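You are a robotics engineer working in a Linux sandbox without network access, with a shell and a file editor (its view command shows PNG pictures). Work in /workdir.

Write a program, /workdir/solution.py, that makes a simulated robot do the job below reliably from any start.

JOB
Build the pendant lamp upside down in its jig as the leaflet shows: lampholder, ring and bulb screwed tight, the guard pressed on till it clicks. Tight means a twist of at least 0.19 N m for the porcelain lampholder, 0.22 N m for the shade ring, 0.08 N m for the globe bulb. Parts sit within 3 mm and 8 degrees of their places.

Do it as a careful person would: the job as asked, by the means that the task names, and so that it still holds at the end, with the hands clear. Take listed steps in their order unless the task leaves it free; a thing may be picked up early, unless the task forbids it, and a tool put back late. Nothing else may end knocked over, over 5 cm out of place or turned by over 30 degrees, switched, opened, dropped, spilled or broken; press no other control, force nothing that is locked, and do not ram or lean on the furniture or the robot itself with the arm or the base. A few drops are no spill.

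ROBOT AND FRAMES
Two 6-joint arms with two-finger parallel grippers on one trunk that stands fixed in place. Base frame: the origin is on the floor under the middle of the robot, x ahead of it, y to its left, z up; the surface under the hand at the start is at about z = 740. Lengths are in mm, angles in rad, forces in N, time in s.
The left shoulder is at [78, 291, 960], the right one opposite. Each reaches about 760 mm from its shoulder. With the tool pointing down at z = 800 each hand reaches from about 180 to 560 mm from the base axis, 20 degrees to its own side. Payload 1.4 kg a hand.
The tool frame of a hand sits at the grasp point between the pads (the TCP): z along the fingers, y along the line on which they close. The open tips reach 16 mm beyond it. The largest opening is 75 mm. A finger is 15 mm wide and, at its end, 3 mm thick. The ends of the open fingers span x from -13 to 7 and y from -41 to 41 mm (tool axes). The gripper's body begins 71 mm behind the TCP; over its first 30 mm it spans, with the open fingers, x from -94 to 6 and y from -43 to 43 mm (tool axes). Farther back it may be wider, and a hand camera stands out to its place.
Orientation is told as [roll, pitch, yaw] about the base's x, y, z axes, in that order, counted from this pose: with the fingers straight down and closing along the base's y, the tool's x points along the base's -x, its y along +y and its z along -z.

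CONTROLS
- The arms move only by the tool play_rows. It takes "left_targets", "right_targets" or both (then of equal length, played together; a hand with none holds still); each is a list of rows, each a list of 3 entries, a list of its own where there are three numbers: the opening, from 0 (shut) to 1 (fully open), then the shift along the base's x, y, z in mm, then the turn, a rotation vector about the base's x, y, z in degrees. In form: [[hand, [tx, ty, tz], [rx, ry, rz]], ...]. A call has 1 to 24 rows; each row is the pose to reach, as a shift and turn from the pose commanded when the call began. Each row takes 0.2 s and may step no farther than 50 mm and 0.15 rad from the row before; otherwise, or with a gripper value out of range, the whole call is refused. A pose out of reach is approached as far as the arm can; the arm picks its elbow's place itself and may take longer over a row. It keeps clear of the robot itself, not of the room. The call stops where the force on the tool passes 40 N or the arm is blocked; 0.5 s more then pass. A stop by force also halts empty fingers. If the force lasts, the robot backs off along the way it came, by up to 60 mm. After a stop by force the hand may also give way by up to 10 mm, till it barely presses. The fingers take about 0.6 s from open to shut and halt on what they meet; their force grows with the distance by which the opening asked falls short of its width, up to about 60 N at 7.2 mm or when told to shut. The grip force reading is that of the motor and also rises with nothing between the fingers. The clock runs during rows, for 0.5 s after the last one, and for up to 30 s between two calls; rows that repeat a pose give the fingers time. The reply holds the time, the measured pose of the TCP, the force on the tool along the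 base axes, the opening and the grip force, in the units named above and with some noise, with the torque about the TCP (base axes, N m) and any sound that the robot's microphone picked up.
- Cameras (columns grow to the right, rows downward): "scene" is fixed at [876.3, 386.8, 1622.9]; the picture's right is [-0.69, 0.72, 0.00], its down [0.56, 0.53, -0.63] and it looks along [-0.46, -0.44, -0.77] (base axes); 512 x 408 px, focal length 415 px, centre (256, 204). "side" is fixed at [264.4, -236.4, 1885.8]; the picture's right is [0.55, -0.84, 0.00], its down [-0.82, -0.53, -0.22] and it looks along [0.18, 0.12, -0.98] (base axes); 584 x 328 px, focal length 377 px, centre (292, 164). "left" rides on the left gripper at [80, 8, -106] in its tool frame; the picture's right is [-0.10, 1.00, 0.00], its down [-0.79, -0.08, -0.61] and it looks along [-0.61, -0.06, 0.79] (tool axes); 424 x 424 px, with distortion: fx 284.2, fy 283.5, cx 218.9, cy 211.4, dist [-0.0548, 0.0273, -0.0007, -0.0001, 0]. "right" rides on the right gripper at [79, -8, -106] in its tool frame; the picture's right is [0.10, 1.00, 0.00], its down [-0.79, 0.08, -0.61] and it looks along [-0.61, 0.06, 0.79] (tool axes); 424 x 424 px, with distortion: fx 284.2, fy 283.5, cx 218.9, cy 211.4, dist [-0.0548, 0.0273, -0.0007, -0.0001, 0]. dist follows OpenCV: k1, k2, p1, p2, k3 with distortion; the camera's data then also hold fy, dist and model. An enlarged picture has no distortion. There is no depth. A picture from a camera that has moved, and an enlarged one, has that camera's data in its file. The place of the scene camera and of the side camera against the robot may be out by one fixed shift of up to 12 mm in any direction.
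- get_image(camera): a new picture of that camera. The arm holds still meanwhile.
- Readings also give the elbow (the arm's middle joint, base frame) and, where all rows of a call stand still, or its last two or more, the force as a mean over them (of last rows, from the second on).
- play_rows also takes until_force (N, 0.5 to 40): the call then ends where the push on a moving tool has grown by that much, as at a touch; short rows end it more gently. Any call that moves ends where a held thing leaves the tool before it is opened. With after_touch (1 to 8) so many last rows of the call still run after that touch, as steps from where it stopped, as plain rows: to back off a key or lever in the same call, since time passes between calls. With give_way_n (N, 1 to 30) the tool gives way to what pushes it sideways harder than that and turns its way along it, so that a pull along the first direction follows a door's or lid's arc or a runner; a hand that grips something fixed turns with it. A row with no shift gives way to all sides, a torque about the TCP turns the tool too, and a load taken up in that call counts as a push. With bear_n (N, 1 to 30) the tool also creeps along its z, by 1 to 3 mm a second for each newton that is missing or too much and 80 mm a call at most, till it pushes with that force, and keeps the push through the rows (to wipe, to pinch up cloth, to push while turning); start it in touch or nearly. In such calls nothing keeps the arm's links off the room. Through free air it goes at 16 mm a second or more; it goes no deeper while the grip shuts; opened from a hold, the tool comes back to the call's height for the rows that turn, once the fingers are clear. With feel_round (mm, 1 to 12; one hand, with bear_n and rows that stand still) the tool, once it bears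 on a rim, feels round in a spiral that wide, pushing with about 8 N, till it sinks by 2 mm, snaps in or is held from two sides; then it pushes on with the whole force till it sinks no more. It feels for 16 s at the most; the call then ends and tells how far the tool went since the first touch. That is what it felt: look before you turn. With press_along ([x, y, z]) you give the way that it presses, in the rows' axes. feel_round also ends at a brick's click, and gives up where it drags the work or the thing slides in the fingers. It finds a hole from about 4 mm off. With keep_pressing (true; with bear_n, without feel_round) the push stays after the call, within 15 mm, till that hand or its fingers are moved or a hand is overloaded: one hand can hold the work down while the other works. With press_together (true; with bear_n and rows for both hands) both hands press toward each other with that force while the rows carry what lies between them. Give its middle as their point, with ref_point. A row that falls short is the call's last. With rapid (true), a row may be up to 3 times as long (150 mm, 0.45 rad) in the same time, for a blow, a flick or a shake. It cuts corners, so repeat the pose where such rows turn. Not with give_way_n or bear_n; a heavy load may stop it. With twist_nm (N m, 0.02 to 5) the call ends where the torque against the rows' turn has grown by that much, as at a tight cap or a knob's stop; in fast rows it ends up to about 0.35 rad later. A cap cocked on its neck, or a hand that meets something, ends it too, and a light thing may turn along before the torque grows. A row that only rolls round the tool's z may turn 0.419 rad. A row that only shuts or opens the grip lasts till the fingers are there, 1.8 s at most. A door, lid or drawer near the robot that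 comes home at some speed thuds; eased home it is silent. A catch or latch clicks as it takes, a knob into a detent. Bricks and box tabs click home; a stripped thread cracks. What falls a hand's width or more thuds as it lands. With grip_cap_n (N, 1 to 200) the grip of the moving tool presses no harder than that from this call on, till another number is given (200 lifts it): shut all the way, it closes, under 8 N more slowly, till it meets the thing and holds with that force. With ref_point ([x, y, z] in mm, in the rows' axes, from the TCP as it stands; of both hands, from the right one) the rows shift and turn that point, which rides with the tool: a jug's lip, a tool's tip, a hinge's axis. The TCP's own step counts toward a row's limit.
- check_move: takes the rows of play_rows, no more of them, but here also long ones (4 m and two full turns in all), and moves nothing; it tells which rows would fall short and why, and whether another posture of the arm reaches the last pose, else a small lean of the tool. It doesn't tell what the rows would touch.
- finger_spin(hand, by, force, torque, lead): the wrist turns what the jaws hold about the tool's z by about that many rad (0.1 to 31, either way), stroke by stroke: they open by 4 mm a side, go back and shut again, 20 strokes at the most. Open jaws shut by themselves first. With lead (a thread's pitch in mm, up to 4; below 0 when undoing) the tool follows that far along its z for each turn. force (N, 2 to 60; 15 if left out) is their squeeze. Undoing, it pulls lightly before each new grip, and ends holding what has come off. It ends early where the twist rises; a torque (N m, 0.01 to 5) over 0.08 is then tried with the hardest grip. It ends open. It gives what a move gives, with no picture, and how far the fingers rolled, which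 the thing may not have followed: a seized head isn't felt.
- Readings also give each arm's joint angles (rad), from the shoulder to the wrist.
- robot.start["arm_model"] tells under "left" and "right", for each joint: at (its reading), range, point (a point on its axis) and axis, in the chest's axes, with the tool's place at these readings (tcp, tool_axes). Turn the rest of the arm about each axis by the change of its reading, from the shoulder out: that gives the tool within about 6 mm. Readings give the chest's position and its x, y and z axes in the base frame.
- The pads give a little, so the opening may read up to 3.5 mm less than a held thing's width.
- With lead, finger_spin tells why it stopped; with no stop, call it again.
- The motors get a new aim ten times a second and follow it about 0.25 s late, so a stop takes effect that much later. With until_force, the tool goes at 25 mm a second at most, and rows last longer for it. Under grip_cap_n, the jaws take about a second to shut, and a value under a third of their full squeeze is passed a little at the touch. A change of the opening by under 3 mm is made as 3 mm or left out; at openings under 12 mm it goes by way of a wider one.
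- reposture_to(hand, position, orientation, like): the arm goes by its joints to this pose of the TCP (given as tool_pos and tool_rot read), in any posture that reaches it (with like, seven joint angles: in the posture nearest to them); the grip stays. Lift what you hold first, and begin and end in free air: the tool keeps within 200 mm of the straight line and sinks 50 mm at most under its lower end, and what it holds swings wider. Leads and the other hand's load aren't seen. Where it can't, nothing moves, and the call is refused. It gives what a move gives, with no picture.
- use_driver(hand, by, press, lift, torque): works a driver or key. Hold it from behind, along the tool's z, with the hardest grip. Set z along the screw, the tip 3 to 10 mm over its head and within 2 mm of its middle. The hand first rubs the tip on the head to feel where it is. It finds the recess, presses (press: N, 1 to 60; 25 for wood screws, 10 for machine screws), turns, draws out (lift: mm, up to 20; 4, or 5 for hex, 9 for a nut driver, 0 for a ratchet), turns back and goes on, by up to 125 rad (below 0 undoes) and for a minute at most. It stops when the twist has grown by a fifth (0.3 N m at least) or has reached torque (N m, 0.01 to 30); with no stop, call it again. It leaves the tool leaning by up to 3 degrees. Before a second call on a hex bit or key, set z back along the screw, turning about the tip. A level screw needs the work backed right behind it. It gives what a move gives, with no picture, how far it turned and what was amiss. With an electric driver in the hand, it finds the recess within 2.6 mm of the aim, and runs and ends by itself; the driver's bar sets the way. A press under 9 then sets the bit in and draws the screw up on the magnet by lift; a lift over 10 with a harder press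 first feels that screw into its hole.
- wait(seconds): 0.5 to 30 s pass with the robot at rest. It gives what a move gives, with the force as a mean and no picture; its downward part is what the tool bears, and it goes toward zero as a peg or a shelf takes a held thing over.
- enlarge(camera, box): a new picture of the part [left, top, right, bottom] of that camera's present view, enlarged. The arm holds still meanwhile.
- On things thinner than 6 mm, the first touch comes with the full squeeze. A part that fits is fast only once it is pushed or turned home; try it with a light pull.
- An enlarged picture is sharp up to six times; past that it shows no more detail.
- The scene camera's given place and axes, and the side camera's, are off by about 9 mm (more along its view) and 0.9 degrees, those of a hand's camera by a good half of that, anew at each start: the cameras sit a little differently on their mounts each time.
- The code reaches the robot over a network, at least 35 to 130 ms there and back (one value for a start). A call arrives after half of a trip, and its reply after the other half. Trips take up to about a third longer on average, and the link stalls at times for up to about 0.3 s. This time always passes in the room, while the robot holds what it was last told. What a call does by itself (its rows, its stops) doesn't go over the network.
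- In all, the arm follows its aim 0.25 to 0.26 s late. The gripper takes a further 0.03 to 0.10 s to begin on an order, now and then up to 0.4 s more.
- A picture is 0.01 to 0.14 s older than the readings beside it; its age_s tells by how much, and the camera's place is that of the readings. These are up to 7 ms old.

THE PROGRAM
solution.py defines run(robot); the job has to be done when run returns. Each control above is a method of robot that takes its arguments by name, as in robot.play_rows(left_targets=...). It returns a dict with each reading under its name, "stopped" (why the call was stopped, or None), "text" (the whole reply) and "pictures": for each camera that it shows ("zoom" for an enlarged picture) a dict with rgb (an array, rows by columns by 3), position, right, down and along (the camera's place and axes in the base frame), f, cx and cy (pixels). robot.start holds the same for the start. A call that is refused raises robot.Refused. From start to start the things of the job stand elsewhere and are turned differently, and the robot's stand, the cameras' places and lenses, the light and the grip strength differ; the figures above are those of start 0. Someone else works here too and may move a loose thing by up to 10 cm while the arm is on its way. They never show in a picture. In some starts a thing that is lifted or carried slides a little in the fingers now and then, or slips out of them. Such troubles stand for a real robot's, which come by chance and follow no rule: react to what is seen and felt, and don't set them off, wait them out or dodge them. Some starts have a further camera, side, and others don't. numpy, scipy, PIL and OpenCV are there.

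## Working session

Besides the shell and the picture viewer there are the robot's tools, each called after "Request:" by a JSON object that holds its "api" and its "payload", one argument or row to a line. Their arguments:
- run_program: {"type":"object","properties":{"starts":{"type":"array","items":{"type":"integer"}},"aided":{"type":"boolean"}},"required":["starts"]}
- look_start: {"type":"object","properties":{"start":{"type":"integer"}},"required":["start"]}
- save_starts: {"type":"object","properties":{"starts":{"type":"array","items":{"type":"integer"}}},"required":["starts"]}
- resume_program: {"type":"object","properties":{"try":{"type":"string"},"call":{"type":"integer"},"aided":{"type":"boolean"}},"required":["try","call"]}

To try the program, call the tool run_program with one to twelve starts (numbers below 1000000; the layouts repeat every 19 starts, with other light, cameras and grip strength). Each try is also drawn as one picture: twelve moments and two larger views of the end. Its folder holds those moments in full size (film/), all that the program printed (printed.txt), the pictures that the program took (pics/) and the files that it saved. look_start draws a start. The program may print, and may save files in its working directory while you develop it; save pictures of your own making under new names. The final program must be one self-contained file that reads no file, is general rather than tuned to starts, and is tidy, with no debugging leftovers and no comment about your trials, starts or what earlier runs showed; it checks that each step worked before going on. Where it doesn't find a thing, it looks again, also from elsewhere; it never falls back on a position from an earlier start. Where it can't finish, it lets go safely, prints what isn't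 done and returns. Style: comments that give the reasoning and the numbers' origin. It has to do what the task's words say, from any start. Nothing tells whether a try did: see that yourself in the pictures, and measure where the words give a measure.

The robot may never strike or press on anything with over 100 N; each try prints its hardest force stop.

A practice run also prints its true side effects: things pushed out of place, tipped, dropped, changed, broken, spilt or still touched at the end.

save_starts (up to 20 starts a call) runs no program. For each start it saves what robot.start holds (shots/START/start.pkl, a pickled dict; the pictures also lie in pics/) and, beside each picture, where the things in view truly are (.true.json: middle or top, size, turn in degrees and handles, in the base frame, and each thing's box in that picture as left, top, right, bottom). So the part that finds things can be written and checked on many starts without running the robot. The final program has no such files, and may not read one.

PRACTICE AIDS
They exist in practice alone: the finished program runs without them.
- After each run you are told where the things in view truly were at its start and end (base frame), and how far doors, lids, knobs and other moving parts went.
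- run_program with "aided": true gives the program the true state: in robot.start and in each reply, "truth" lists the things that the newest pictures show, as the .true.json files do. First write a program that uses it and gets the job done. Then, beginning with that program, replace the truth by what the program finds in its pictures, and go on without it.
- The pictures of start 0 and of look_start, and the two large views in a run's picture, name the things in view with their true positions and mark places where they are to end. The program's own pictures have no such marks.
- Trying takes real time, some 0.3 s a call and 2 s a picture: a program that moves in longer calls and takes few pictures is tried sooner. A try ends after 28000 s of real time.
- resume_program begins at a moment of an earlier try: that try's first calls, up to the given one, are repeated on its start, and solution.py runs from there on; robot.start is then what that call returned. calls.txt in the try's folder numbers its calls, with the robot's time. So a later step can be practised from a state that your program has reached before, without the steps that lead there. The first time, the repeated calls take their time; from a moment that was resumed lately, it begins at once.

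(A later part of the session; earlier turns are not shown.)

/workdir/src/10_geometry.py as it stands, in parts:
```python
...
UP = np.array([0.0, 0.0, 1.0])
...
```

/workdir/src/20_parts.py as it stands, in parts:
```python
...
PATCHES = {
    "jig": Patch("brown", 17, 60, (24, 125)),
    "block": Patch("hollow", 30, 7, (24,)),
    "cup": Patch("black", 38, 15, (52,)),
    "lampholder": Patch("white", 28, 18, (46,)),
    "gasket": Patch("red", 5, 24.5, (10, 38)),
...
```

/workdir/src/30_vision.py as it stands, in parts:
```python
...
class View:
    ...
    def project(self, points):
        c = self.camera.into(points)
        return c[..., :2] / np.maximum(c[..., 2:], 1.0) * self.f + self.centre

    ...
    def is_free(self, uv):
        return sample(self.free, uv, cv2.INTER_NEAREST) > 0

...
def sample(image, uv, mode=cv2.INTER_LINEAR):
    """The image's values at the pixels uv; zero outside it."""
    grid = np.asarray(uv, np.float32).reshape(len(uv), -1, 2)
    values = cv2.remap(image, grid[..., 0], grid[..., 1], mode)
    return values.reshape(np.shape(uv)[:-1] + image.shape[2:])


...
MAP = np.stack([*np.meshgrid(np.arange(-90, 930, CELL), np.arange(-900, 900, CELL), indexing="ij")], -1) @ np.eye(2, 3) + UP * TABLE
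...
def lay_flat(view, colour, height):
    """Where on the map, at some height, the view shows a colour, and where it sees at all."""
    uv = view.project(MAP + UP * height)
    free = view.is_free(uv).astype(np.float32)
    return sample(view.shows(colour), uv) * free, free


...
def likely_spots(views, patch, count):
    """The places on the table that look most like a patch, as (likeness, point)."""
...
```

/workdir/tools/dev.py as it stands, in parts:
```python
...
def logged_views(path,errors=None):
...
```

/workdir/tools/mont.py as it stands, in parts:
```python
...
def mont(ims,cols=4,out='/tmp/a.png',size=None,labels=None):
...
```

```bash
cd /workdir && cat tools/tap.py tools/dev.py tools/fits.py tools/mont.py tools/build.sh exp/look.py; ls runs; cat runs/011_start35/dbg.txt
```

```text
# ---- development harness (not part of the final program) ----
import pickle, time
np.set_printoptions(precision=2, suppress=True, linewidth=200)
class Tap:
    def __init__(s, robot): s.r = robot; s.start = robot.start; s.Refused = robot.Refused; s.log = [('start', {}, robot.start)]
    def __getattr__(s, name):
        if name.startswith('_'): raise AttributeError(name)
        def call(**kw):
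            r = getattr(s.r, name)(**kw); s.log.append((name, kw, r)); return r
        return call
    def save(s): pickle.dump(s.log, open('log.pkl', 'wb'))
LOG = []
COUNT = [0]
def note(*a):
    with open('dbg.txt', 'a') as f: print(*a, file=f)
def debug(what, *a):
    if what == 'fit':
        view, thing, fit = a[:3]; COUNT[0] += 1
        note(f'fit#{COUNT[0]}', view.arm.name, thing.kind, round(fit.support, 2), fit.count, *([] if fit.pose is None else [fit.pose.p, fit.pose.axis * 57.3]))
        im = np.clip(view.rgb[..., ::-1] * 1.2, 0, 255).astype(np.uint8).copy(); im[view.free == 0] = im[view.free == 0] * 0.7 + np.array([60, 0, 0])
        if fit.pose is not None:
            for u in view.project(outline(view, thing.shape, fit.pose, *a[3:])[0]).round().astype(int):
                if 0 <= u[0] < im.shape[1] and 0 <= u[1] < im.shape[0]: im[u[1], u[0]] = (0, 255, 0)
        cv2.putText(im, f'{thing.kind} {fit.support:.2f}', (60, 16), 0, 0.5, (0, 255, 255), 1)
        cv2.imwrite(f'fit{COUNT[0]:03d}.jpg', im, [1, 92])
    elif what == 'adjust':
        LOG.append(a[1].reshape(-1, 6))
    else: note(what, *a)
def report(job):
    for a in job.arms: note(a.name, 'dq', a.errors[:6] / RAD, 'B', a.errors[6:9], a.errors[9:11] / RAD, 'cam', a.errors[11:14], a.errors[14:] / RAD)
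    for t in job.things[3:]: note(' ', t.kind, t.middle, t.pose.axis)
    if LOG: note('residual rms', np.sqrt((LOG[-1] ** 2).mean(0)), 'max', np.abs(LOG[-1]).max(0))
def checkpoint(job, name):
    robot = job.arms[0].robot
    for a in job.arms: a.robot = None
    views, job.overview = job.overview, []
    state = pickle.dumps(job)
    job.overview = views
    for a in job.arms: a.robot = robot
    open(f'state_{name}.pkl', 'wb').write(state); note('CHECKPOINT', name, 'after call', len(robot.log) - 1 + getattr(robot, 'first', 0))
import sys as _sys, types as _types
def register():
    m = _types.ModuleType('lamp'); m.__dict__.update(globals()); _sys.modules['lamp'] = m
    for v in list(globals().values()):
        if isinstance(v, type) and v.__module__ in ('<run_path>', '__main__', 'builtins') and v.__name__[0].isupper() and v.__name__ in ('Pose Turned Prism Group Thing View Arm Bench Scout Sighting Fit Handler Job Grasp Grip Style Patch').split(): v.__module__ = 'lamp'
register()
import sys,pickle,time,glob
sys.path.insert(0,'/workdir/tools')
from mont import mont
for _f in sorted(glob.glob('/workdir/src/[0-8]*.py')): exec(compile(open(_f).read(),_f,'exec'))
exec(open('/workdir/tools/tap.py').read())
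np.set_printoptions(precision=2,suppress=True,linewidth=200)
def draw(view,solid,pose,others=(),im=None,col=(0,255,0),z=1):
    if im is None:
        im=np.clip(view.rgb[...,::-1]*1.25,0,255).astype(np.uint8).copy()
        im[view.free==0]=im[view.free==0]*0.7+np.array([60,0,0])
        im=cv2.resize(im,None,fx=z,fy=z,interpolation=cv2.INTER_CUBIC)
    if solid is None: return im
    P,N=outline(view,solid,pose,others)
    for u in (view.project(P)+0.5)*z-0.5:
        x,y=int(round(u[0])),int(round(u[1]))
        if 0<=x<im.shape[1] and 0<=y<im.shape[0]: im[y:y+2-(z==1),x:x+2-(z==1)]=col
    return im
class Replay:
    """serves recorded pictures to Arm.look"""
    def __init__(s,path): s.log=pickle.load(open(path,'rb')); s.start=s.log[0][2]
    def enlarge(s,**kw): return s.cur
def logged_views(path,errors=None):
    r=Replay(path); arms={n:Arm(r,n) for n in('left','right')}; V=[]
    for n in arms:
        if errors: arms[n].errors=errors[n]
    for name,kw,rep in r.log[1:]:
        if name=='enlarge' and kw['camera'] in arms: r.cur=rep; V.append(arms[kw['camera']].look())
        else:
            for a in arms.values():
                if a.name+'_tool_pos' in rep: a.reply=rep
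    return arms,V

class Rerun:
    """plays a Tap log back in order"""
    Refused=RuntimeError
    def __init__(s,path): s.log=pickle.load(open(path,'rb')); s.start=s.log[0][2]; s.i=0
    def __getattr__(s,name):
        if name.startswith('_'): raise AttributeError(name)
        def call(**kw):
            s.i+=1
            if s.i>=len(s.log): raise StopIteration
            n,k,r=s.log[s.i]; assert n==name,(s.i,n,name); return r
        return call
import sys,glob,cv2; sys.path.insert(0,'/workdir/tools')
from mont import mont
d=sys.argv[1]; I=[]
for a in sys.argv[2:]:
    I+=list(range(int(a.split('-')[0]),int(a.split('-')[-1])+1))
I=[i for i in I if glob.glob(f'{d}/fit{i:03d}.jpg')]
n=len(I); s=424 if n<=12 else 300
mont([cv2.imread(f'{d}/fit{i:03d}.jpg') for i in I],min(n,4 if n<=12 else 6),size=(s,s),labels=I)
import cv2,numpy as np
def mont(ims,cols=4,out='/tmp/a.png',size=None,labels=None):
    o=[]
    for i,im in enumerate(ims):
        im=np.ascontiguousarray(im)
        if im.ndim==2: im=np.dstack([im]*3)
        im=im.astype(np.uint8)
        if size: im=cv2.resize(im,size,interpolation=cv2.INTER_AREA)
        im=im.copy()
        cv2.putText(im,str(labels[i] if labels else i),(4,16),0,0.5,(0,255,255),1)
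        o.append(im)
    h=max(i.shape[0] for i in o); w=max(i.shape[1] for i in o)
    o=[cv2.copyMakeBorder(i,0,h-i.shape[0],0,w-i.shape[1],cv2.BORDER_CONSTANT) for i in o]
    while len(o)%cols: o.append(o[0]*0)
    cv2.imwrite(out,np.vstack([np.hstack(o[j:j+cols]) for j in range(0,len(o),cols)]))
#!/bin/bash
# build.sh            -> final program;  build.sh exp.py -> program + harness + experiment
cd /workdir
if [ -n "$1" ]; then cat src/[0-9]*.py tools/tap.py "$@" > solution.py; else cat src/[0-9]*.py | grep -v '^ *debug(' > solution.py; fi
python3 -m py_compile solution.py
def run(robot):
    robot = Tap(robot); job = Scout(robot)
    try:
        job.look_over(); report(job); checkpoint(job, 'seen')
    finally:
        robot.save()
002_start7
003_start0
004_start0
004_start13
004_start17
004_start9
005_start3
006_start3
007_start3
008_start3
009_start19
009_start20
009_start21
009_start24
009_start25
009_start32
009_start35
009_start36
010_start22
011_start19
011_start20
011_start21
011_start32
011_start35
011_start36
fit#1 right jig 1.0 306 [ 497.98 -225.38  739.28] [-0.63 -0.9  57.29]
fit#2 right jig 1.0 448 [ 483.26 -234.79  740.19] [-1.83  4.24 57.11]
fit#3 right jig 0.98 456 [ 486.26 -230.6   741.64] [-0.02 -0.56 57.3 ]
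fit#4 right jig 0.99 438 [ 481.93 -228.87  740.43] [-0.54 -0.03 57.3 ]
fit#5 right jig 0.96 512 [ 478.85 -233.88  740.75] [ 0.02  0.1  57.3 ]
fit#6 right jig 0.99 567 [ 477.76 -232.6   740.09] [ 0.93 -0.38 57.29]
fit#7 right jig 1.0 538 [ 480.41 -233.37  739.46] [-0.07  0.06 57.3 ]
fit#8 right jig 0.99 556 [ 479.97 -234.08  739.85] [-0.13 -0.1  57.3 ]
fit#9 right jig 0.99 525 [ 479.31 -235.07  739.04] [ 0.12 -0.06 57.3 ]
fit#10 right jig 0.96 415 [ 479.57 -233.54  740.98] [-0.07 -0.05 57.3 ]
fit#11 right block 0.79 210 [544.71  46.59 741.06] [-0.02 -0.27 57.3 ]
fit#12 left block 0.83 208 [561.8   65.55 735.49] [-0.22 -1.64 57.28]
fit#13 left block 0.68 339 [553.24  35.04 725.2 ] [-0.05  2.8  57.23]
fit#14 left block 0.77 219 [523.79  44.74 721.25] [ 5.51 -1.19 57.02]
fit#15 left block 0.74 344 [545.47  28.2  752.7 ] [ 0.05  0.71 57.3 ]
fit#16 left block 0.67 356 [560.45  34.61 750.12] [-1.04  0.34 57.29]
fit#17 left block 0.75 367 [550.85  25.57 741.06] [-2.08  2.45 57.21]
fit#18 left block 0.78 430 [548.96  42.   745.2 ] [-0.89  2.72 57.23]
fit#19 left block 0.63 387 [568.08  43.6  749.16] [-0.95  1.33 57.28]
fit#20 left block 0.66 367 [547.55  44.64 733.58] [ 0.79  0.31 57.29]
fit#21 left block 0.75 382 [545.33  36.11 744.61] [ 0.2   0.33 57.3 ]
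fit#22 left block 0.77 396 [552.85  40.78 757.11] [ 0.39 -1.28 57.28]
fit#23 left block 0.69 288 [555.31  38.51 742.84] [-0.1  -0.27 57.3 ]
fit#24 left block 0.85 287 [555.67  38.84 741.59] [-0.67 -0.37 57.29]
fit#25 left block 0.69 402 [552.79  38.41 739.93] [-0.05 -0.15 57.3 ]
fit#26 left block 0.82 319 [553.08  42.36 741.79] [-0.08 -0.21 57.3 ]
fit#27 left block 0.77 396 [554.76  40.19 739.71] [ 0.96  2.8  57.22]
```

```bash
cd /workdir && sed -i 's/s.log = \[(.start., {}, robot.start)\]$/s.log = [("start", {}, robot.start)]; s.first = 0/' tools/tap.py && grep -n "def __init__" tools/tap.py && python3 tools/fits.py runs/011_start35 11-22 && for s in 19 20 21 32 36; do echo == $s; grep -v "jig\|block 0\|block 1" runs/011_start$s/dbg.txt | cut -c1-150; done
```

```text
7:    def __init__(s, robot): s.r = robot; s.start = robot.start; s.Refused = robot.Refused; s.log = [("start", {}, robot.start)]; s.first = 0
== 19
fit#22 left shade 0.88 380 [614.33 179.97 738.16] [-0.31 -0.23 57.3 ]
fit#23 right guard 0.8 475 [ 527.27 -558.81  742.84] [-0.09  0.75 57.3 ]
fit#24 right cup 0.68 367 [635.24 -94.42 740.7 ] [-0.26 -0.01 57.3 ]
fit#25 right cup 0.7 367 [635.54 -93.42 740.31] [-0.27 -0.11 57.3 ]
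fit#26 right bulb 0.79 158 [462.17   9.86 751.78] [ -3.93 -56.35   9.6 ]
fit#27 left lampholder 0.84 274 [441.51 285.95 742.25] [-0.4  -0.03 57.3 ]
fit#28 right ring 0.85 377 [ 351.1  -644.88  736.96] [-0.37  1.03 57.29]
fit#29 left gasket 0.97 357 [ 404.54 -234.68  739.37] [ 0.46  0.76 57.29]
fit#30 right gasket 0 0
fit#31 left gasket 0 0
fit#32 left gasket 0 0
left dq [-0.01  0.62 -0.37  1.15  0.13  1.78] B [-0.3  -2.23 -3.22] [ 0.25 -0.36] cam [ 0.45  5.44 -0.94] [-0.36 -0.11 -0.07]
right dq [ 0.05  0.31  0.16  1.29  0.81 -3.1 ] B [ 0.3   2.23 -3.51] [-0.04 -0.5 ] cam [ -0.16   3.96 -12.54] [0.19 0.29 0.15]
  block [350.5   29.59 755.  ] [0. 0. 1.]
  leaflet [ 832.36 -212.56  880.  ] [0. 0. 1.]
  shade [613.45 180.5  777.5 ] [0. 0. 1.]
  guard [ 527.39 -558.95  771.5 ] [0. 0. 1.]
  bulb [459.22 -32.43 758.98] [-0.07 -0.98  0.17]
  lampholder [442.35 285.75 769.  ] [0. 0. 1.]
  ring [ 349.62 -644.02  747.3 ] [0. 0. 1.]
  gasket [ 404.94 -233.97  743.5 ] [0. 0. 1.]
residual rms [0.99 1.37 0.73 0.84 0.92 0.41] max [2.67 3.22 1.78 1.93 2.31 0.91]
== 20
fit#22 left shade 0.8 422 [601.11  57.75 739.66] [-0.53 -0.29 57.3 ]
fit#23 right guard 0.86 468 [ 574.32 -587.92  741.14] [ 0.05  0.26 57.3 ]
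fit#24 right cup 0.66 382 [ 383.04 -228.05  748.73] [-45.61  14.15  31.67]
fit#25 right cup 0.66 400 [ 381.17 -227.78  749.51] [-45.47  14.02  31.93]
fit#26 right bulb 0.78 176 [ 479.62 -165.11  751.47] [56.15  5.1  10.21]
fit#27 left lampholder 0.86 276 [413.02 159.69 742.71] [-0.55 -0.79 57.29]
fit#28 right ring 0.87 382 [ 389.2  -570.41  736.17] [-0.12  0.38 57.3 ]
fit#29 right gasket 0.98 389 [ 435.77 -217.66  738.81] [-0.29 -0.34 57.3 ]
fit#30 right gasket 0.98 382 [ 506.92 -407.3   738.93] [-0.63  0.39 57.3 ]
left dq [-0.77  0.52 -0.37 -0.25 -0.95  1.45] B [-5.68  2.89  1.  ] [ 0.37 -0.17] cam [  3.24   3.22 -10.2 ] [-0.16  0.41  0.02]
right dq [ 0.05  0.41 -0.44  3.39 -0.21  1.54] B [ 5.68 -2.89 -4.08] [ 0.09 -0.05] cam [-1.07 -0.92 -7.55] [-0.31 -0.46 -0.16]
  block [399.63 -18.2  755.  ] [0. 0. 1.]
  leaflet [ 865.55 -207.52  880.  ] [0. 0. 1.]
  shade [599.65  57.58 777.5 ] [0. 0. 1.]
  guard [ 575.04 -587.91  771.5 ] [0. 0. 1.]
  bulb [ 521.76 -161.28  759.13] [0.98 0.09 0.18]
  lampholder [413.67 158.69 769.  ] [0. 0. 1.]
  ring [ 387.87 -569.3   747.3 ] [0. 0. 1.]
  gasket [ 435.15 -217.89  743.5 ] [0. 0. 1.]
  gasket [ 506.26 -407.04  743.5 ] [0. 0. 1.]
residual rms [1.28 1.16 0.62 0.77 1.08 0.49] max [3.71 3.01 1.56 1.77 2.86 1.61]
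== 21
fit#22 right shade 0.77 426 [ 629.3  -272.41  738.24] [-0.53 -0.13 57.3 ]
fit#23 right guard 0.83 471 [ 264.85 -644.9   741.56] [ 0.14  0.61 57.3 ]
fit#24 right cup 0.89 240 [627.88 -41.61 767.92] [42.43 38.49  1.4 ]
fit#25 right bulb 0.8 155 [ 430.8  -307.71  749.63] [-56.21  -1.01  11.06]
fit#26 left lampholder 0.77 270 [676.34  35.74 743.38] [-0.35 -0.14 57.3 ]
fit#27 right ring 0.11 345 [ -42.15 -899.66  747.36] [ 0.73  1.84 57.27]
fit#28 right ring 0.16 378 [ -64.1  -886.22  742.43] [ 1.16 -1.37 57.27]
fit#29 right ring 0.25 116 [ 436.88 -154.63  740.13] [-0.66  0.97 57.29]
fit#30 left ring 0.2 138 [ 431.15 -149.12  736.27] [-0.95  0.73 57.29]
fit#31 left ring 0 0
fit#32 left gasket 0.94 367 [ 306.97 -275.5   742.03] [ 0.54  0.46 57.3 ]
left dq [-0.23  0.56 -0.39  0.57  0.2   4.13] B [-0.87 -0.62  0.13] [ 0.37 -0.07] cam [-0.1   6.86 -6.63] [0.3  0.33 0.39]
right dq [ 0.07  0.74 -0.35  1.85  0.84  2.57] B [ 0.87  0.62 -6.41] [ 0.06 -0.83] cam [-2.92 -0.78 -5.62] [-0.04 -0.45  0.04]
  block [ 496.37 -108.93  755.  ] [0. 0. 1.]
  leaflet [ 751.48 -673.86  880.  ] [0. 0. 1.]
  shade [ 627.65 -272.4   777.5 ] [0. 0. 1.]
  guard [ 265.14 -644.53  771.5 ] [0. 0. 1.]
  cup [650.1  -21.46 768.66] [0.74 0.67 0.02]
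  bulb [ 388.62 -308.47  757.93] [-0.98 -0.02  0.19]
  lampholder [677.97  33.96 769.  ] [0. 0. 1.]
  gasket [ 307.1  -275.89  743.5 ] [0. 0. 1.]
residual rms [1.   1.19 0.92 0.9  0.75 0.52] max [2.52 4.33 2.36 2.9  1.59 1.45]
== 32
fit#22 right shade 0.82 370 [ 695.87 -157.96  741.11] [-0.72 -0.21 57.3 ]
fit#23 right guard 0.87 468 [ 161.31 -604.97  741.02] [ 0.22  0.65 57.3 ]
fit#24 right cup 0.7 389 [ 403.39 -222.46  739.26] [ 0.   -0.15 57.3 ]
fit#25 right cup 0.71 399 [ 402.45 -221.44  739.65] [ 0.11 -0.29 57.3 ]
fit#26 left cup 0.36 230 [800.63 105.02 770.48] [33.38 46.57  0.81]
fit#27 left cup 0 0
fit#28 left bulb 0.45 132 [664.81  -0.21 756.67] [-54.55   5.7   16.57]
fit#29 left bulb 0.46 157 [641.31 -31.37 752.08] [-37.75  41.32  12.27]
fit#30 right bulb 0.83 166 [ 628.83 -309.3   751.49] [-51.33 -23.35  10.16]
fit#31 left lampholder 0.83 275 [604.11  12.82 744.11] [-1.11 -0.21 57.29]
fit#32 left gasket 0.96 389 [ 241.54 -244.83  741.24] [ 0.94  0.84 57.29]
fit#33 left gasket 0.93 388 [ 209.7  -339.74  740.78] [ 1.07  0.71 57.29]
left dq [-0.36  0.79  0.05 -0.99  0.44  2.88] B [ 0.32 -1.21  5.02] [ 0.71 -0.57] cam [1.4  1.46 9.09] [0.29 0.27 0.15]
right dq [0.24 0.6  0.36 0.26 2.83 1.29] B [-0.32  1.21 -3.31] [ 0.18 -0.85] cam [ 0.94 -8.25  6.26] [-0.27 -0.   -0.06]
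  block [413.13 -90.87 755.  ] [0. 0. 1.]
  leaflet [ 693.87 -678.26  880.  ] [0. 0. 1.]
  shade [ 695.8  -157.98  777.5 ] [0. 0. 1.]
  guard [ 161.49 -604.47  771.5 ] [0. 0. 1.]
  bulb [ 590.31 -326.82  759.11] [-0.9  -0.41  0.18]
  lampholder [605.83  11.61 769.  ] [0. 0. 1.]
  gasket [ 241.62 -243.99  743.5 ] [0. 0. 1.]
  gasket [ 209.78 -339.32  743.5 ] [0. 0. 1.]
residual rms [1.3  1.44 1.26 1.07 0.88 0.37] max [3.64 3.68 4.11 2.79 1.78 1.03]
== 36
fit#22 left shade 0.78 419 [580.3  489.23 738.48] [-0.15 -0.37 57.3 ]
fit#23 right guard 0.85 483 [ 538.64 -155.32  738.79] [ 0.76  1.48 57.28]
fit#24 left cup 0.69 409 [547.4  237.37 740.08] [-0.05 -0.1  57.3 ]
fit#25 left cup 0.71 411 [547.5  236.93 740.38] [ 0.03  0.07 57.3 ]
fit#26 right cup 0.25 236 [ 466.39 -791.88  771.45] [57.19 -3.45 -0.92]
fit#27 right cup 0.32 218 [ 473.84 -800.7   754.65] [45.66  2.37 34.54]
fit#28 left bulb 0.74 185 [387.39 254.44 751.49] [55.29 10.96 10.32]
fit#29 left lampholder 0.82 295 [348.88 544.51 742.44] [-0.02 -0.43 57.3 ]
fit#30 left ring 0.76 378 [ 333.41 -279.06  737.86] [ 0.3   1.32 57.28]
fit#31 right gasket 0.99 387 [ 362.18 -129.3   739.32] [ 0.68  0.93 57.29]
fit#32 left gasket 0.99 391 [347.69  94.88 739.55] [-0.07  0.34 57.3 ]
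left dq [-0.04  0.51  0.42 -0.7  -1.07  2.17] B [ 3.88  4.47 -0.08] [ 0.01 -0.48] cam [-1.88  1.49  6.24] [ 0.05 -0.15  0.14]
right dq [ 0.8   0.98 -0.49 -3.99 -1.02  0.7 ] B [-3.88 -4.47  8.47] [ 0.24 -0.47] cam [ 1.35 -8.12 -0.59] [0.22 0.15 0.01]
  block [359.58 388.34 755.  ] [0. 0. 1.]
  leaflet [846.08 214.11 880.  ] [0. 0. 1.]
  shade [578.22 488.97 777.5 ] [0. 0. 1.]
  guard [ 541.44 -152.45  771.5 ] [0. 0. 1.]
  bulb [428.88 262.66 759.23] [0.96 0.19 0.18]
  lampholder [349.35 544.91 769.  ] [0. 0. 1.]
  ring [ 334.12 -276.73  747.3 ] [0. 0. 1.]
  gasket [ 362.97 -128.23  743.5 ] [0. 0. 1.]
  gasket [347.5   95.08 743.5 ] [0. 0. 1.]
residual rms [1.23 1.09 1.   0.87 1.48 0.34] max [3.19 2.89 3.44 2.62 4.28 1.14]
```

View /tmp/a.png

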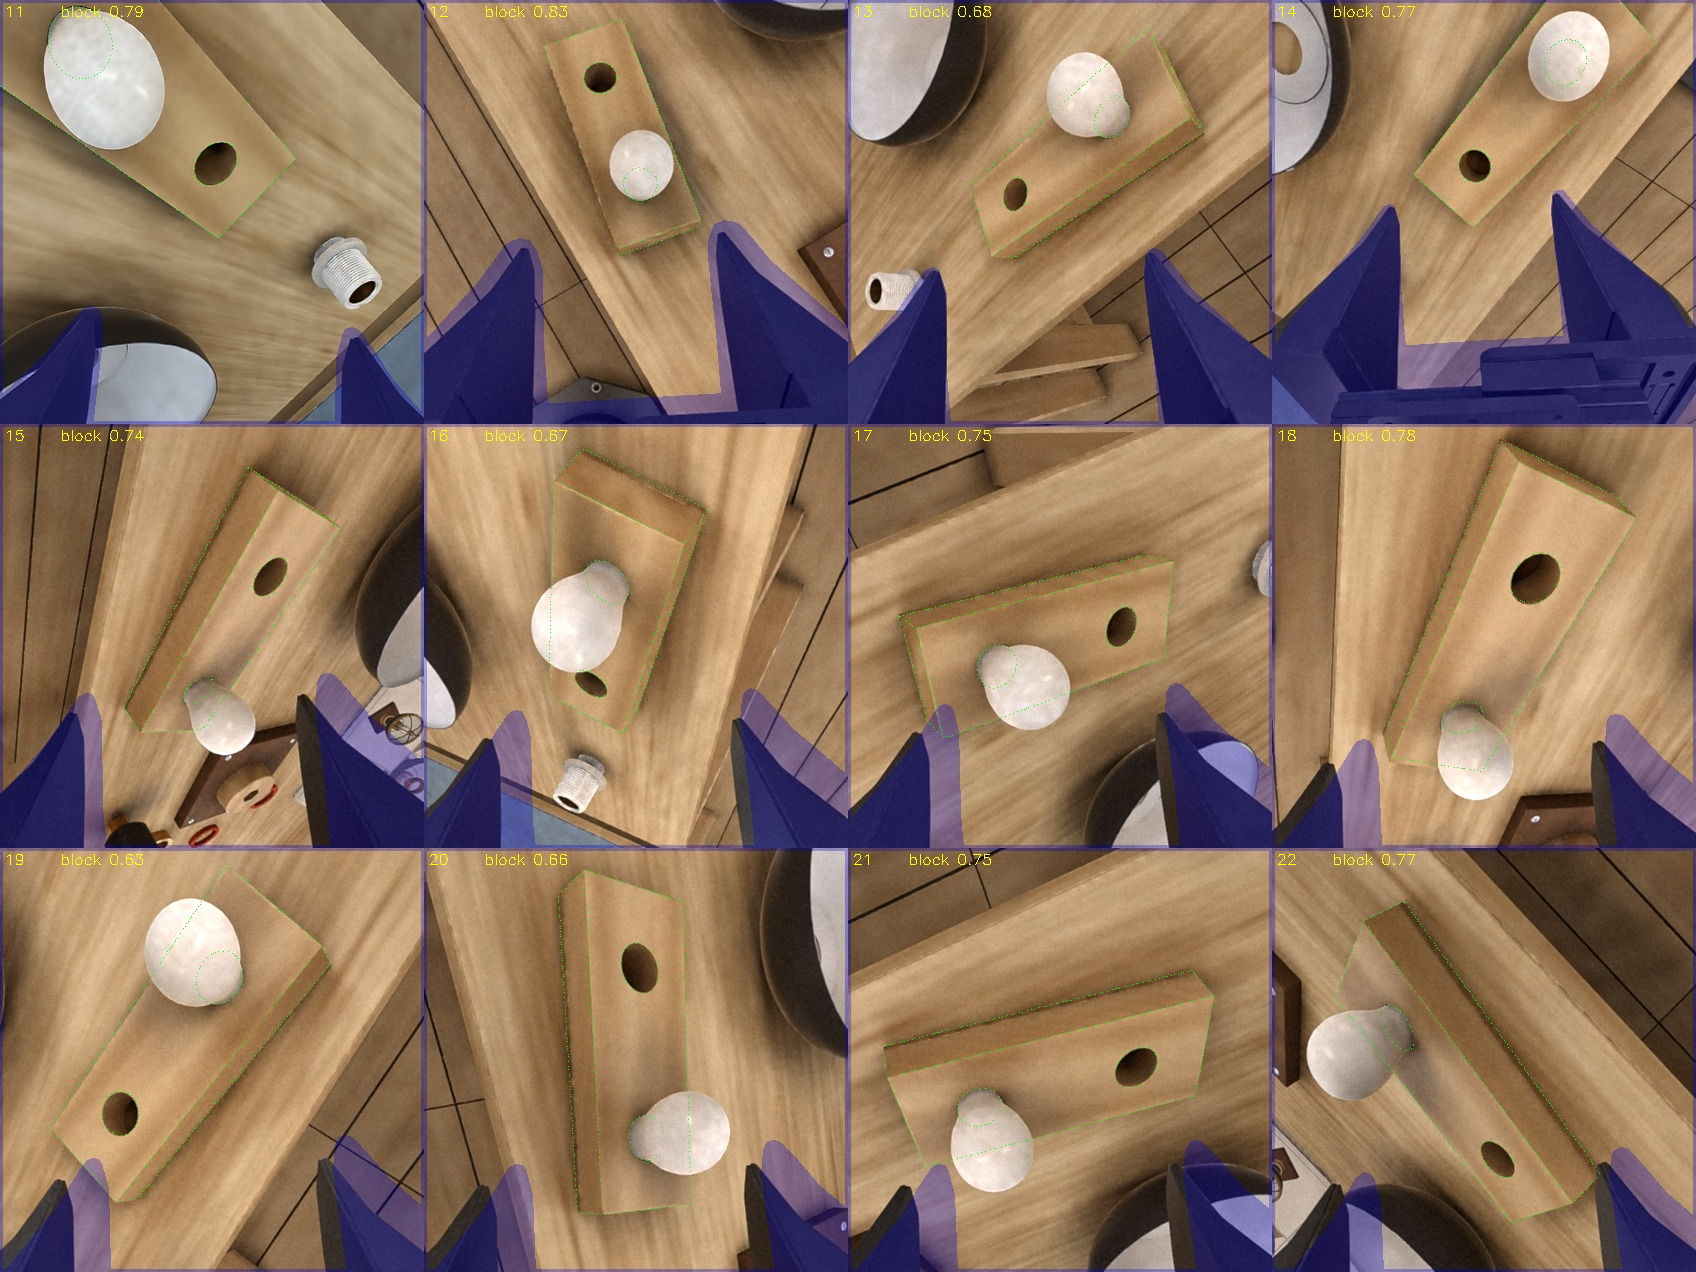

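```bash
cd /workdir && python3 - <<'E'
import cv2,sys
sys.path.insert(0,'tools')
from mont import mont
L=[(19,22),(19,23),(19,24),(19,26),(19,27),(19,28),(20,24),(21,24),(21,26),(32,24),(36,28),(36,30)]
mont([cv2.imread(f'runs/011_start{s}/fit{i:03d}.jpg') for s,i in L],4,size=(424,424),labels=[f'{s}' for s,i in L])
E
python3 -c "
import pickle
L=pickle.load(open('/workdir/tools/layouts.pkl','rb'))
for k in (0,2,13):
    print(k,L[k])
" | cut -c1-1200
```

```text
0 [{'name': 'socket cup', 'centre': [639.0, -94.0, 770.0], 'size': [54.0, 54.0, 60.0], 'yaw': 78.0, 'tilt': 0, 'foot_top_z': [740.0, 800.0]}, {'name': 'shade gasket', 'centre': [409.0, -232.0, 744.0], 'size': [56.0, 56.0, 8.0], 'yaw': 119.0, 'tilt': 0, 'foot_top_z': [740.0, 748.0], 'box': [-1, 169, 11, 196]}, {'name': 'dome shade', 'centre': [618.0, 181.0, 777.0], 'size': [200.0, 200.0, 75.0], 'yaw': 174.0, 'tilt': 0, 'foot_top_z': [740.0, 815.0], 'box': [201, 222, 308, 310]}, {'name': 'shade gasket', 'centre': [363.0, -524.0, 744.0], 'size': [56.0, 56.0, 8.0], 'yaw': -69.0, 'tilt': 0, 'foot_top_z': [740.0, 748.0]}, {'name': 'porcelain lampholder', 'centre': [445.0, 287.0, 769.0], 'size': [54.0, 54.0, 58.0], 'yaw': 33.0, 'tilt': 0, 'foot_top_z': [740.0, 798.0], 'box': [302, 150, 343, 192]}, {'name': 'shade ring', 'centre': [354.0, -641.0, 747.0], 'size': [56.0, 56.0, 15.0], 'yaw': -98.0, 'tilt': 0, 'foot_top_z': [740.0, 755.0]}, {'name': 'globe bulb', 'centre': [464.0, -32.0, 759.0], 'size': [47.0, 47.0, 86.0], 'yaw': 37.0, 'tilt': 80, 'foot_top_z': [724.0, 794.0], 'box': [90, 188, 147, 216]}, {'name': 'wire guard', 'centre': [533.0, -555.0, 771.0], 'size': [211.0, 211.0, 63.0], 'y
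2 [{'name': 'socket cup', 'centre': [653.0, -22.0, 767.0], 'size': [54.0, 54.0, 60.0], 'yaw': -48.0, 'tilt': 90, 'foot_top_z': [730.0, 804.0], 'box': [227, 288, 265, 316]}, {'name': 'shade gasket', 'centre': [311.0, -275.0, 744.0], 'size': [56.0, 56.0, 8.0], 'yaw': -132.0, 'tilt': 0, 'foot_top_z': [740.0, 748.0], 'box': [-1, 135, 46, 176]}, {'name': 'dome shade', 'centre': [632.0, -273.0, 777.0], 'size': [200.0, 200.0, 75.0], 'yaw': 164.0, 'tilt': 0, 'foot_top_z': [740.0, 815.0], 'box': [144, 294, 163, 352]}, {'name': 'shade gasket', 'centre': [213.0, -396.0, 744.0], 'size': [56.0, 56.0, 8.0], 'yaw': -102.0, 'tilt': 0, 'foot_top_z': [740.0, 748.0]}, {'name': 'porcelain lampholder', 'centre': [681.0, 33.0, 769.0], 'size': [54.0, 54.0, 58.0], 'yaw': -160.0, 'tilt': 0, 'foot_top_z': [740.0, 798.0], 'box': [263, 292, 287, 314]}, {'name': 'shade ring', 'centre': [60.0, -581.0, 747.0], 'size': [56.0, 56.0, 15.0], 'yaw': -145.0, 'tilt': 0, 'foot_top_z': [740.0, 755.0]}, {'name': 'globe bulb', 'centre': [395.0, -309.0, 759.0], 'size': [47.0, 47.0, 86.0], 'yaw': 50.0, 'tilt': 80, 'foot_top_z': [724.0, 794.0], 'box': [0, 190, 53, 237]}, {'name': 'wire guard', 'centre': [272.0, -645.0, 771.0]
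13 [{'name': 'socket cup', 'centre': [405.0, -219.0, 770.0], 'size': [54.0, 54.0, 60.0], 'yaw': 153.0, 'tilt': 0, 'foot_top_z': [740.0, 800.0], 'box': [57, 188, 106, 235]}, {'name': 'shade gasket', 'centre': [243.0, -243.0, 744.0], 'size': [56.0, 56.0, 8.0], 'yaw': 136.0, 'tilt': 0, 'foot_top_z': [740.0, 748.0], 'box': [-1, 57, 41, 110]}, {'name': 'dome shade', 'centre': [695.0, -153.0, 777.0], 'size': [200.0, 200.0, 75.0], 'yaw': -65.0, 'tilt': 0, 'foot_top_z': [740.0, 815.0], 'box': [156, 285, 229, 334]}, {'name': 'shade gasket', 'centre': [211.0, -339.0, 744.0], 'size': [56.0, 56.0, 8.0], 'yaw': 114.0, 'tilt': 0, 'foot_top_z': [740.0, 748.0]}, {'name': 'porcelain lampholder', 'centre': [602.0, 13.0, 769.0], 'size': [54.0, 54.0, 58.0], 'yaw': -85.0, 'tilt': 0, 'foot_top_z': [740.0, 798.0], 'box': [243, 259, 273, 296]}, {'name': 'shade ring', 'centre': [53.0, -479.0, 747.0], 'size': [56.0, 56.0, 15.0], 'yaw': -118.0, 'tilt': 0, 'foot_top_z': [740.0, 755.0]}, {'name': 'globe bulb', 'centre': [594.0, -320.0, 759.0], 'size': [47.0, 47.0, 86.0], 'yaw': -24.0, 'tilt': 80, 'foot_top_z': [724.0, 794.0]}, {'name': 'wire guard', 'centre': [170.0, -601.0, 771.0], 'size': [211.0, 211.0, 63.0
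```

View /tmp/a.png

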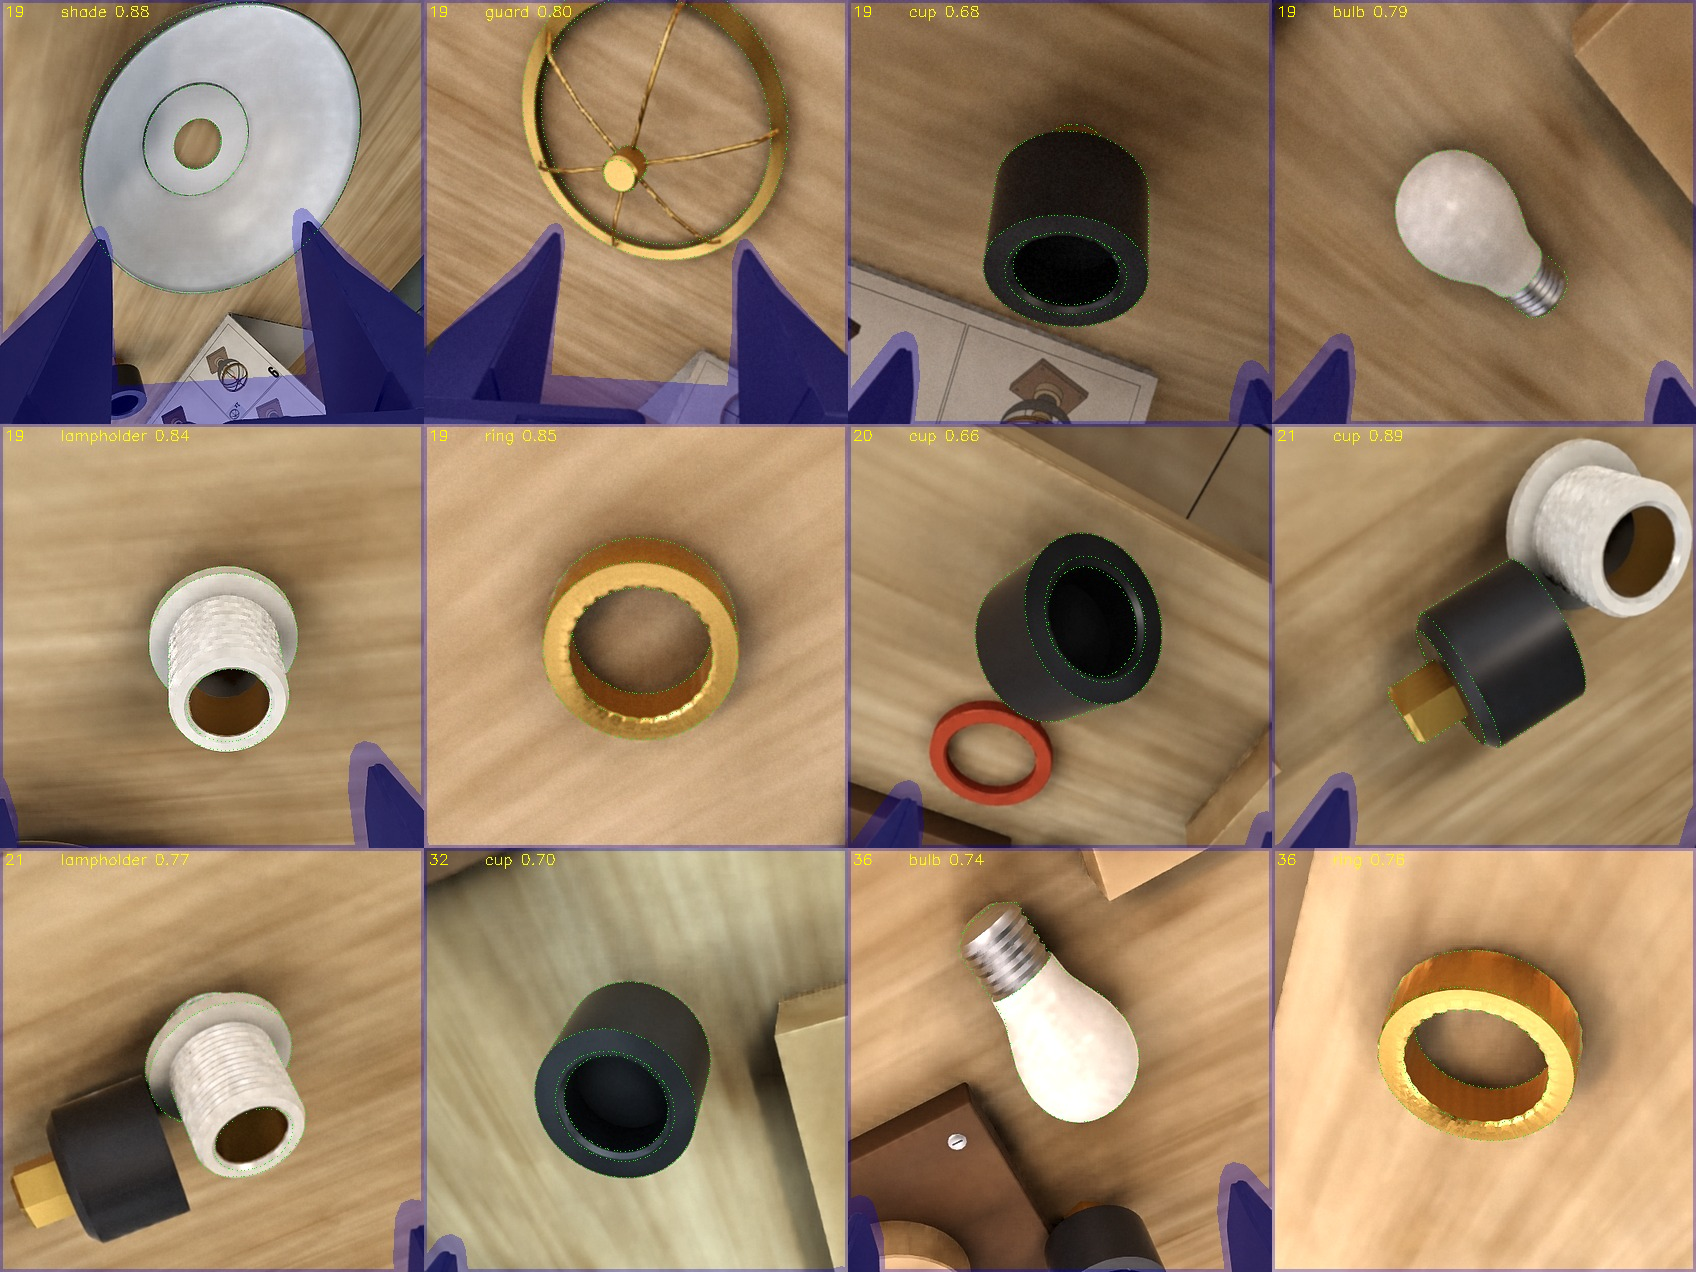

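```bash
cd /workdir && cat > /tmp/r1.py <<'E'
exec(open('/workdir/tools/dev.py').read())
import os; os.chdir('/tmp')
ims=[]
for s in (19,21,32):
    job=pickle.load(open(f'/workdir/runs/011_start{s}/state_seen.pkl','rb'))
    arms,V=logged_views(f'/workdir/runs/011_start{s}/log.pkl',{a.name:a.errors for a in job.arms})
    for a in job.arms: arms[a.name].wood=a.wood
    V=V[:18]
    for kind in('ring','gasket'):
        print(s,kind,[(round(l,2),p[:2]) for l,p in likely_spots(V,PATCHES[kind],6)])
    acc=np.zeros(MAP.shape);n=np.zeros(MAP.shape[:2])
    for v in V:
        uv=v.project(MAP+UP*8); fr=v.is_free(uv)
        acc+=sample(v.rgb,uv)*fr[...,None]; n+=fr
    im=(acc/np.maximum(n,1)[...,None])[::-1,::-1,::-1]
    ims.append(im)
    sh=[]
    for kind in('ring','gasket'):
        shown,free=np.sum([lay_flat(v,PATCHES[kind].colour,PATCHES[kind].height) for v in V],0)
        sh.append(shown/(free+.01)*255)
    ims.append(np.dstack([n*25,sh[0],sh[1]])[::-1,::-1])
mont(ims,2)
E
python3 /tmp/r1.py
```

```text
19 ring [(np.float32(0.46), array([ 348., -645.])), (np.float32(0.3), array([ 600., -582.])), (np.float32(0.26), array([ 588., -456.])), (np.float32(0.26), array([ 594., -513.])), (np.float32(0.26), array([ 675., -897.])), (np.float32(0.25), array([ 561., -483.]))]
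19 gasket [(np.float32(0.88), array([ 402., -234.])), (np.float32(0.82), array([ 354., -525.])), (np.float32(0.12), array([ 447., -228.]))]
21 ring [(np.float32(0.73), array([  51., -579.])), (np.float32(0.32), array([ -39., -900.])), (np.float32(0.26), array([ 435., -150.])), (np.float32(0.25), array([ 336., -603.])), (np.float32(0.24), array([ 156., -306.])), (np.float32(0.23), array([ 252., -720.]))]
21 gasket [(np.float32(0.81), array([ 303., -273.])), (np.float32(0.81), array([ 204., -393.])), (np.float32(0.13), array([ 246., -378.])), (np.float32(0.12), array([ 213., -348.]))]
32 ring [(np.float32(0.71), array([  45., -480.])), (np.float32(0.24), array([  72., -519.])), (np.float32(0.22), array([ 105., -660.])), (np.float32(0.22), array([  48., -564.])), (np.float32(0.21), array([ 114., -537.])), (np.float32(0.2), array([ 234., -567.]))]
32 gasket [(np.float32(0.81), array([ 237., -243.])), (np.float32(0.75), array([ 204., -339.]))]
```

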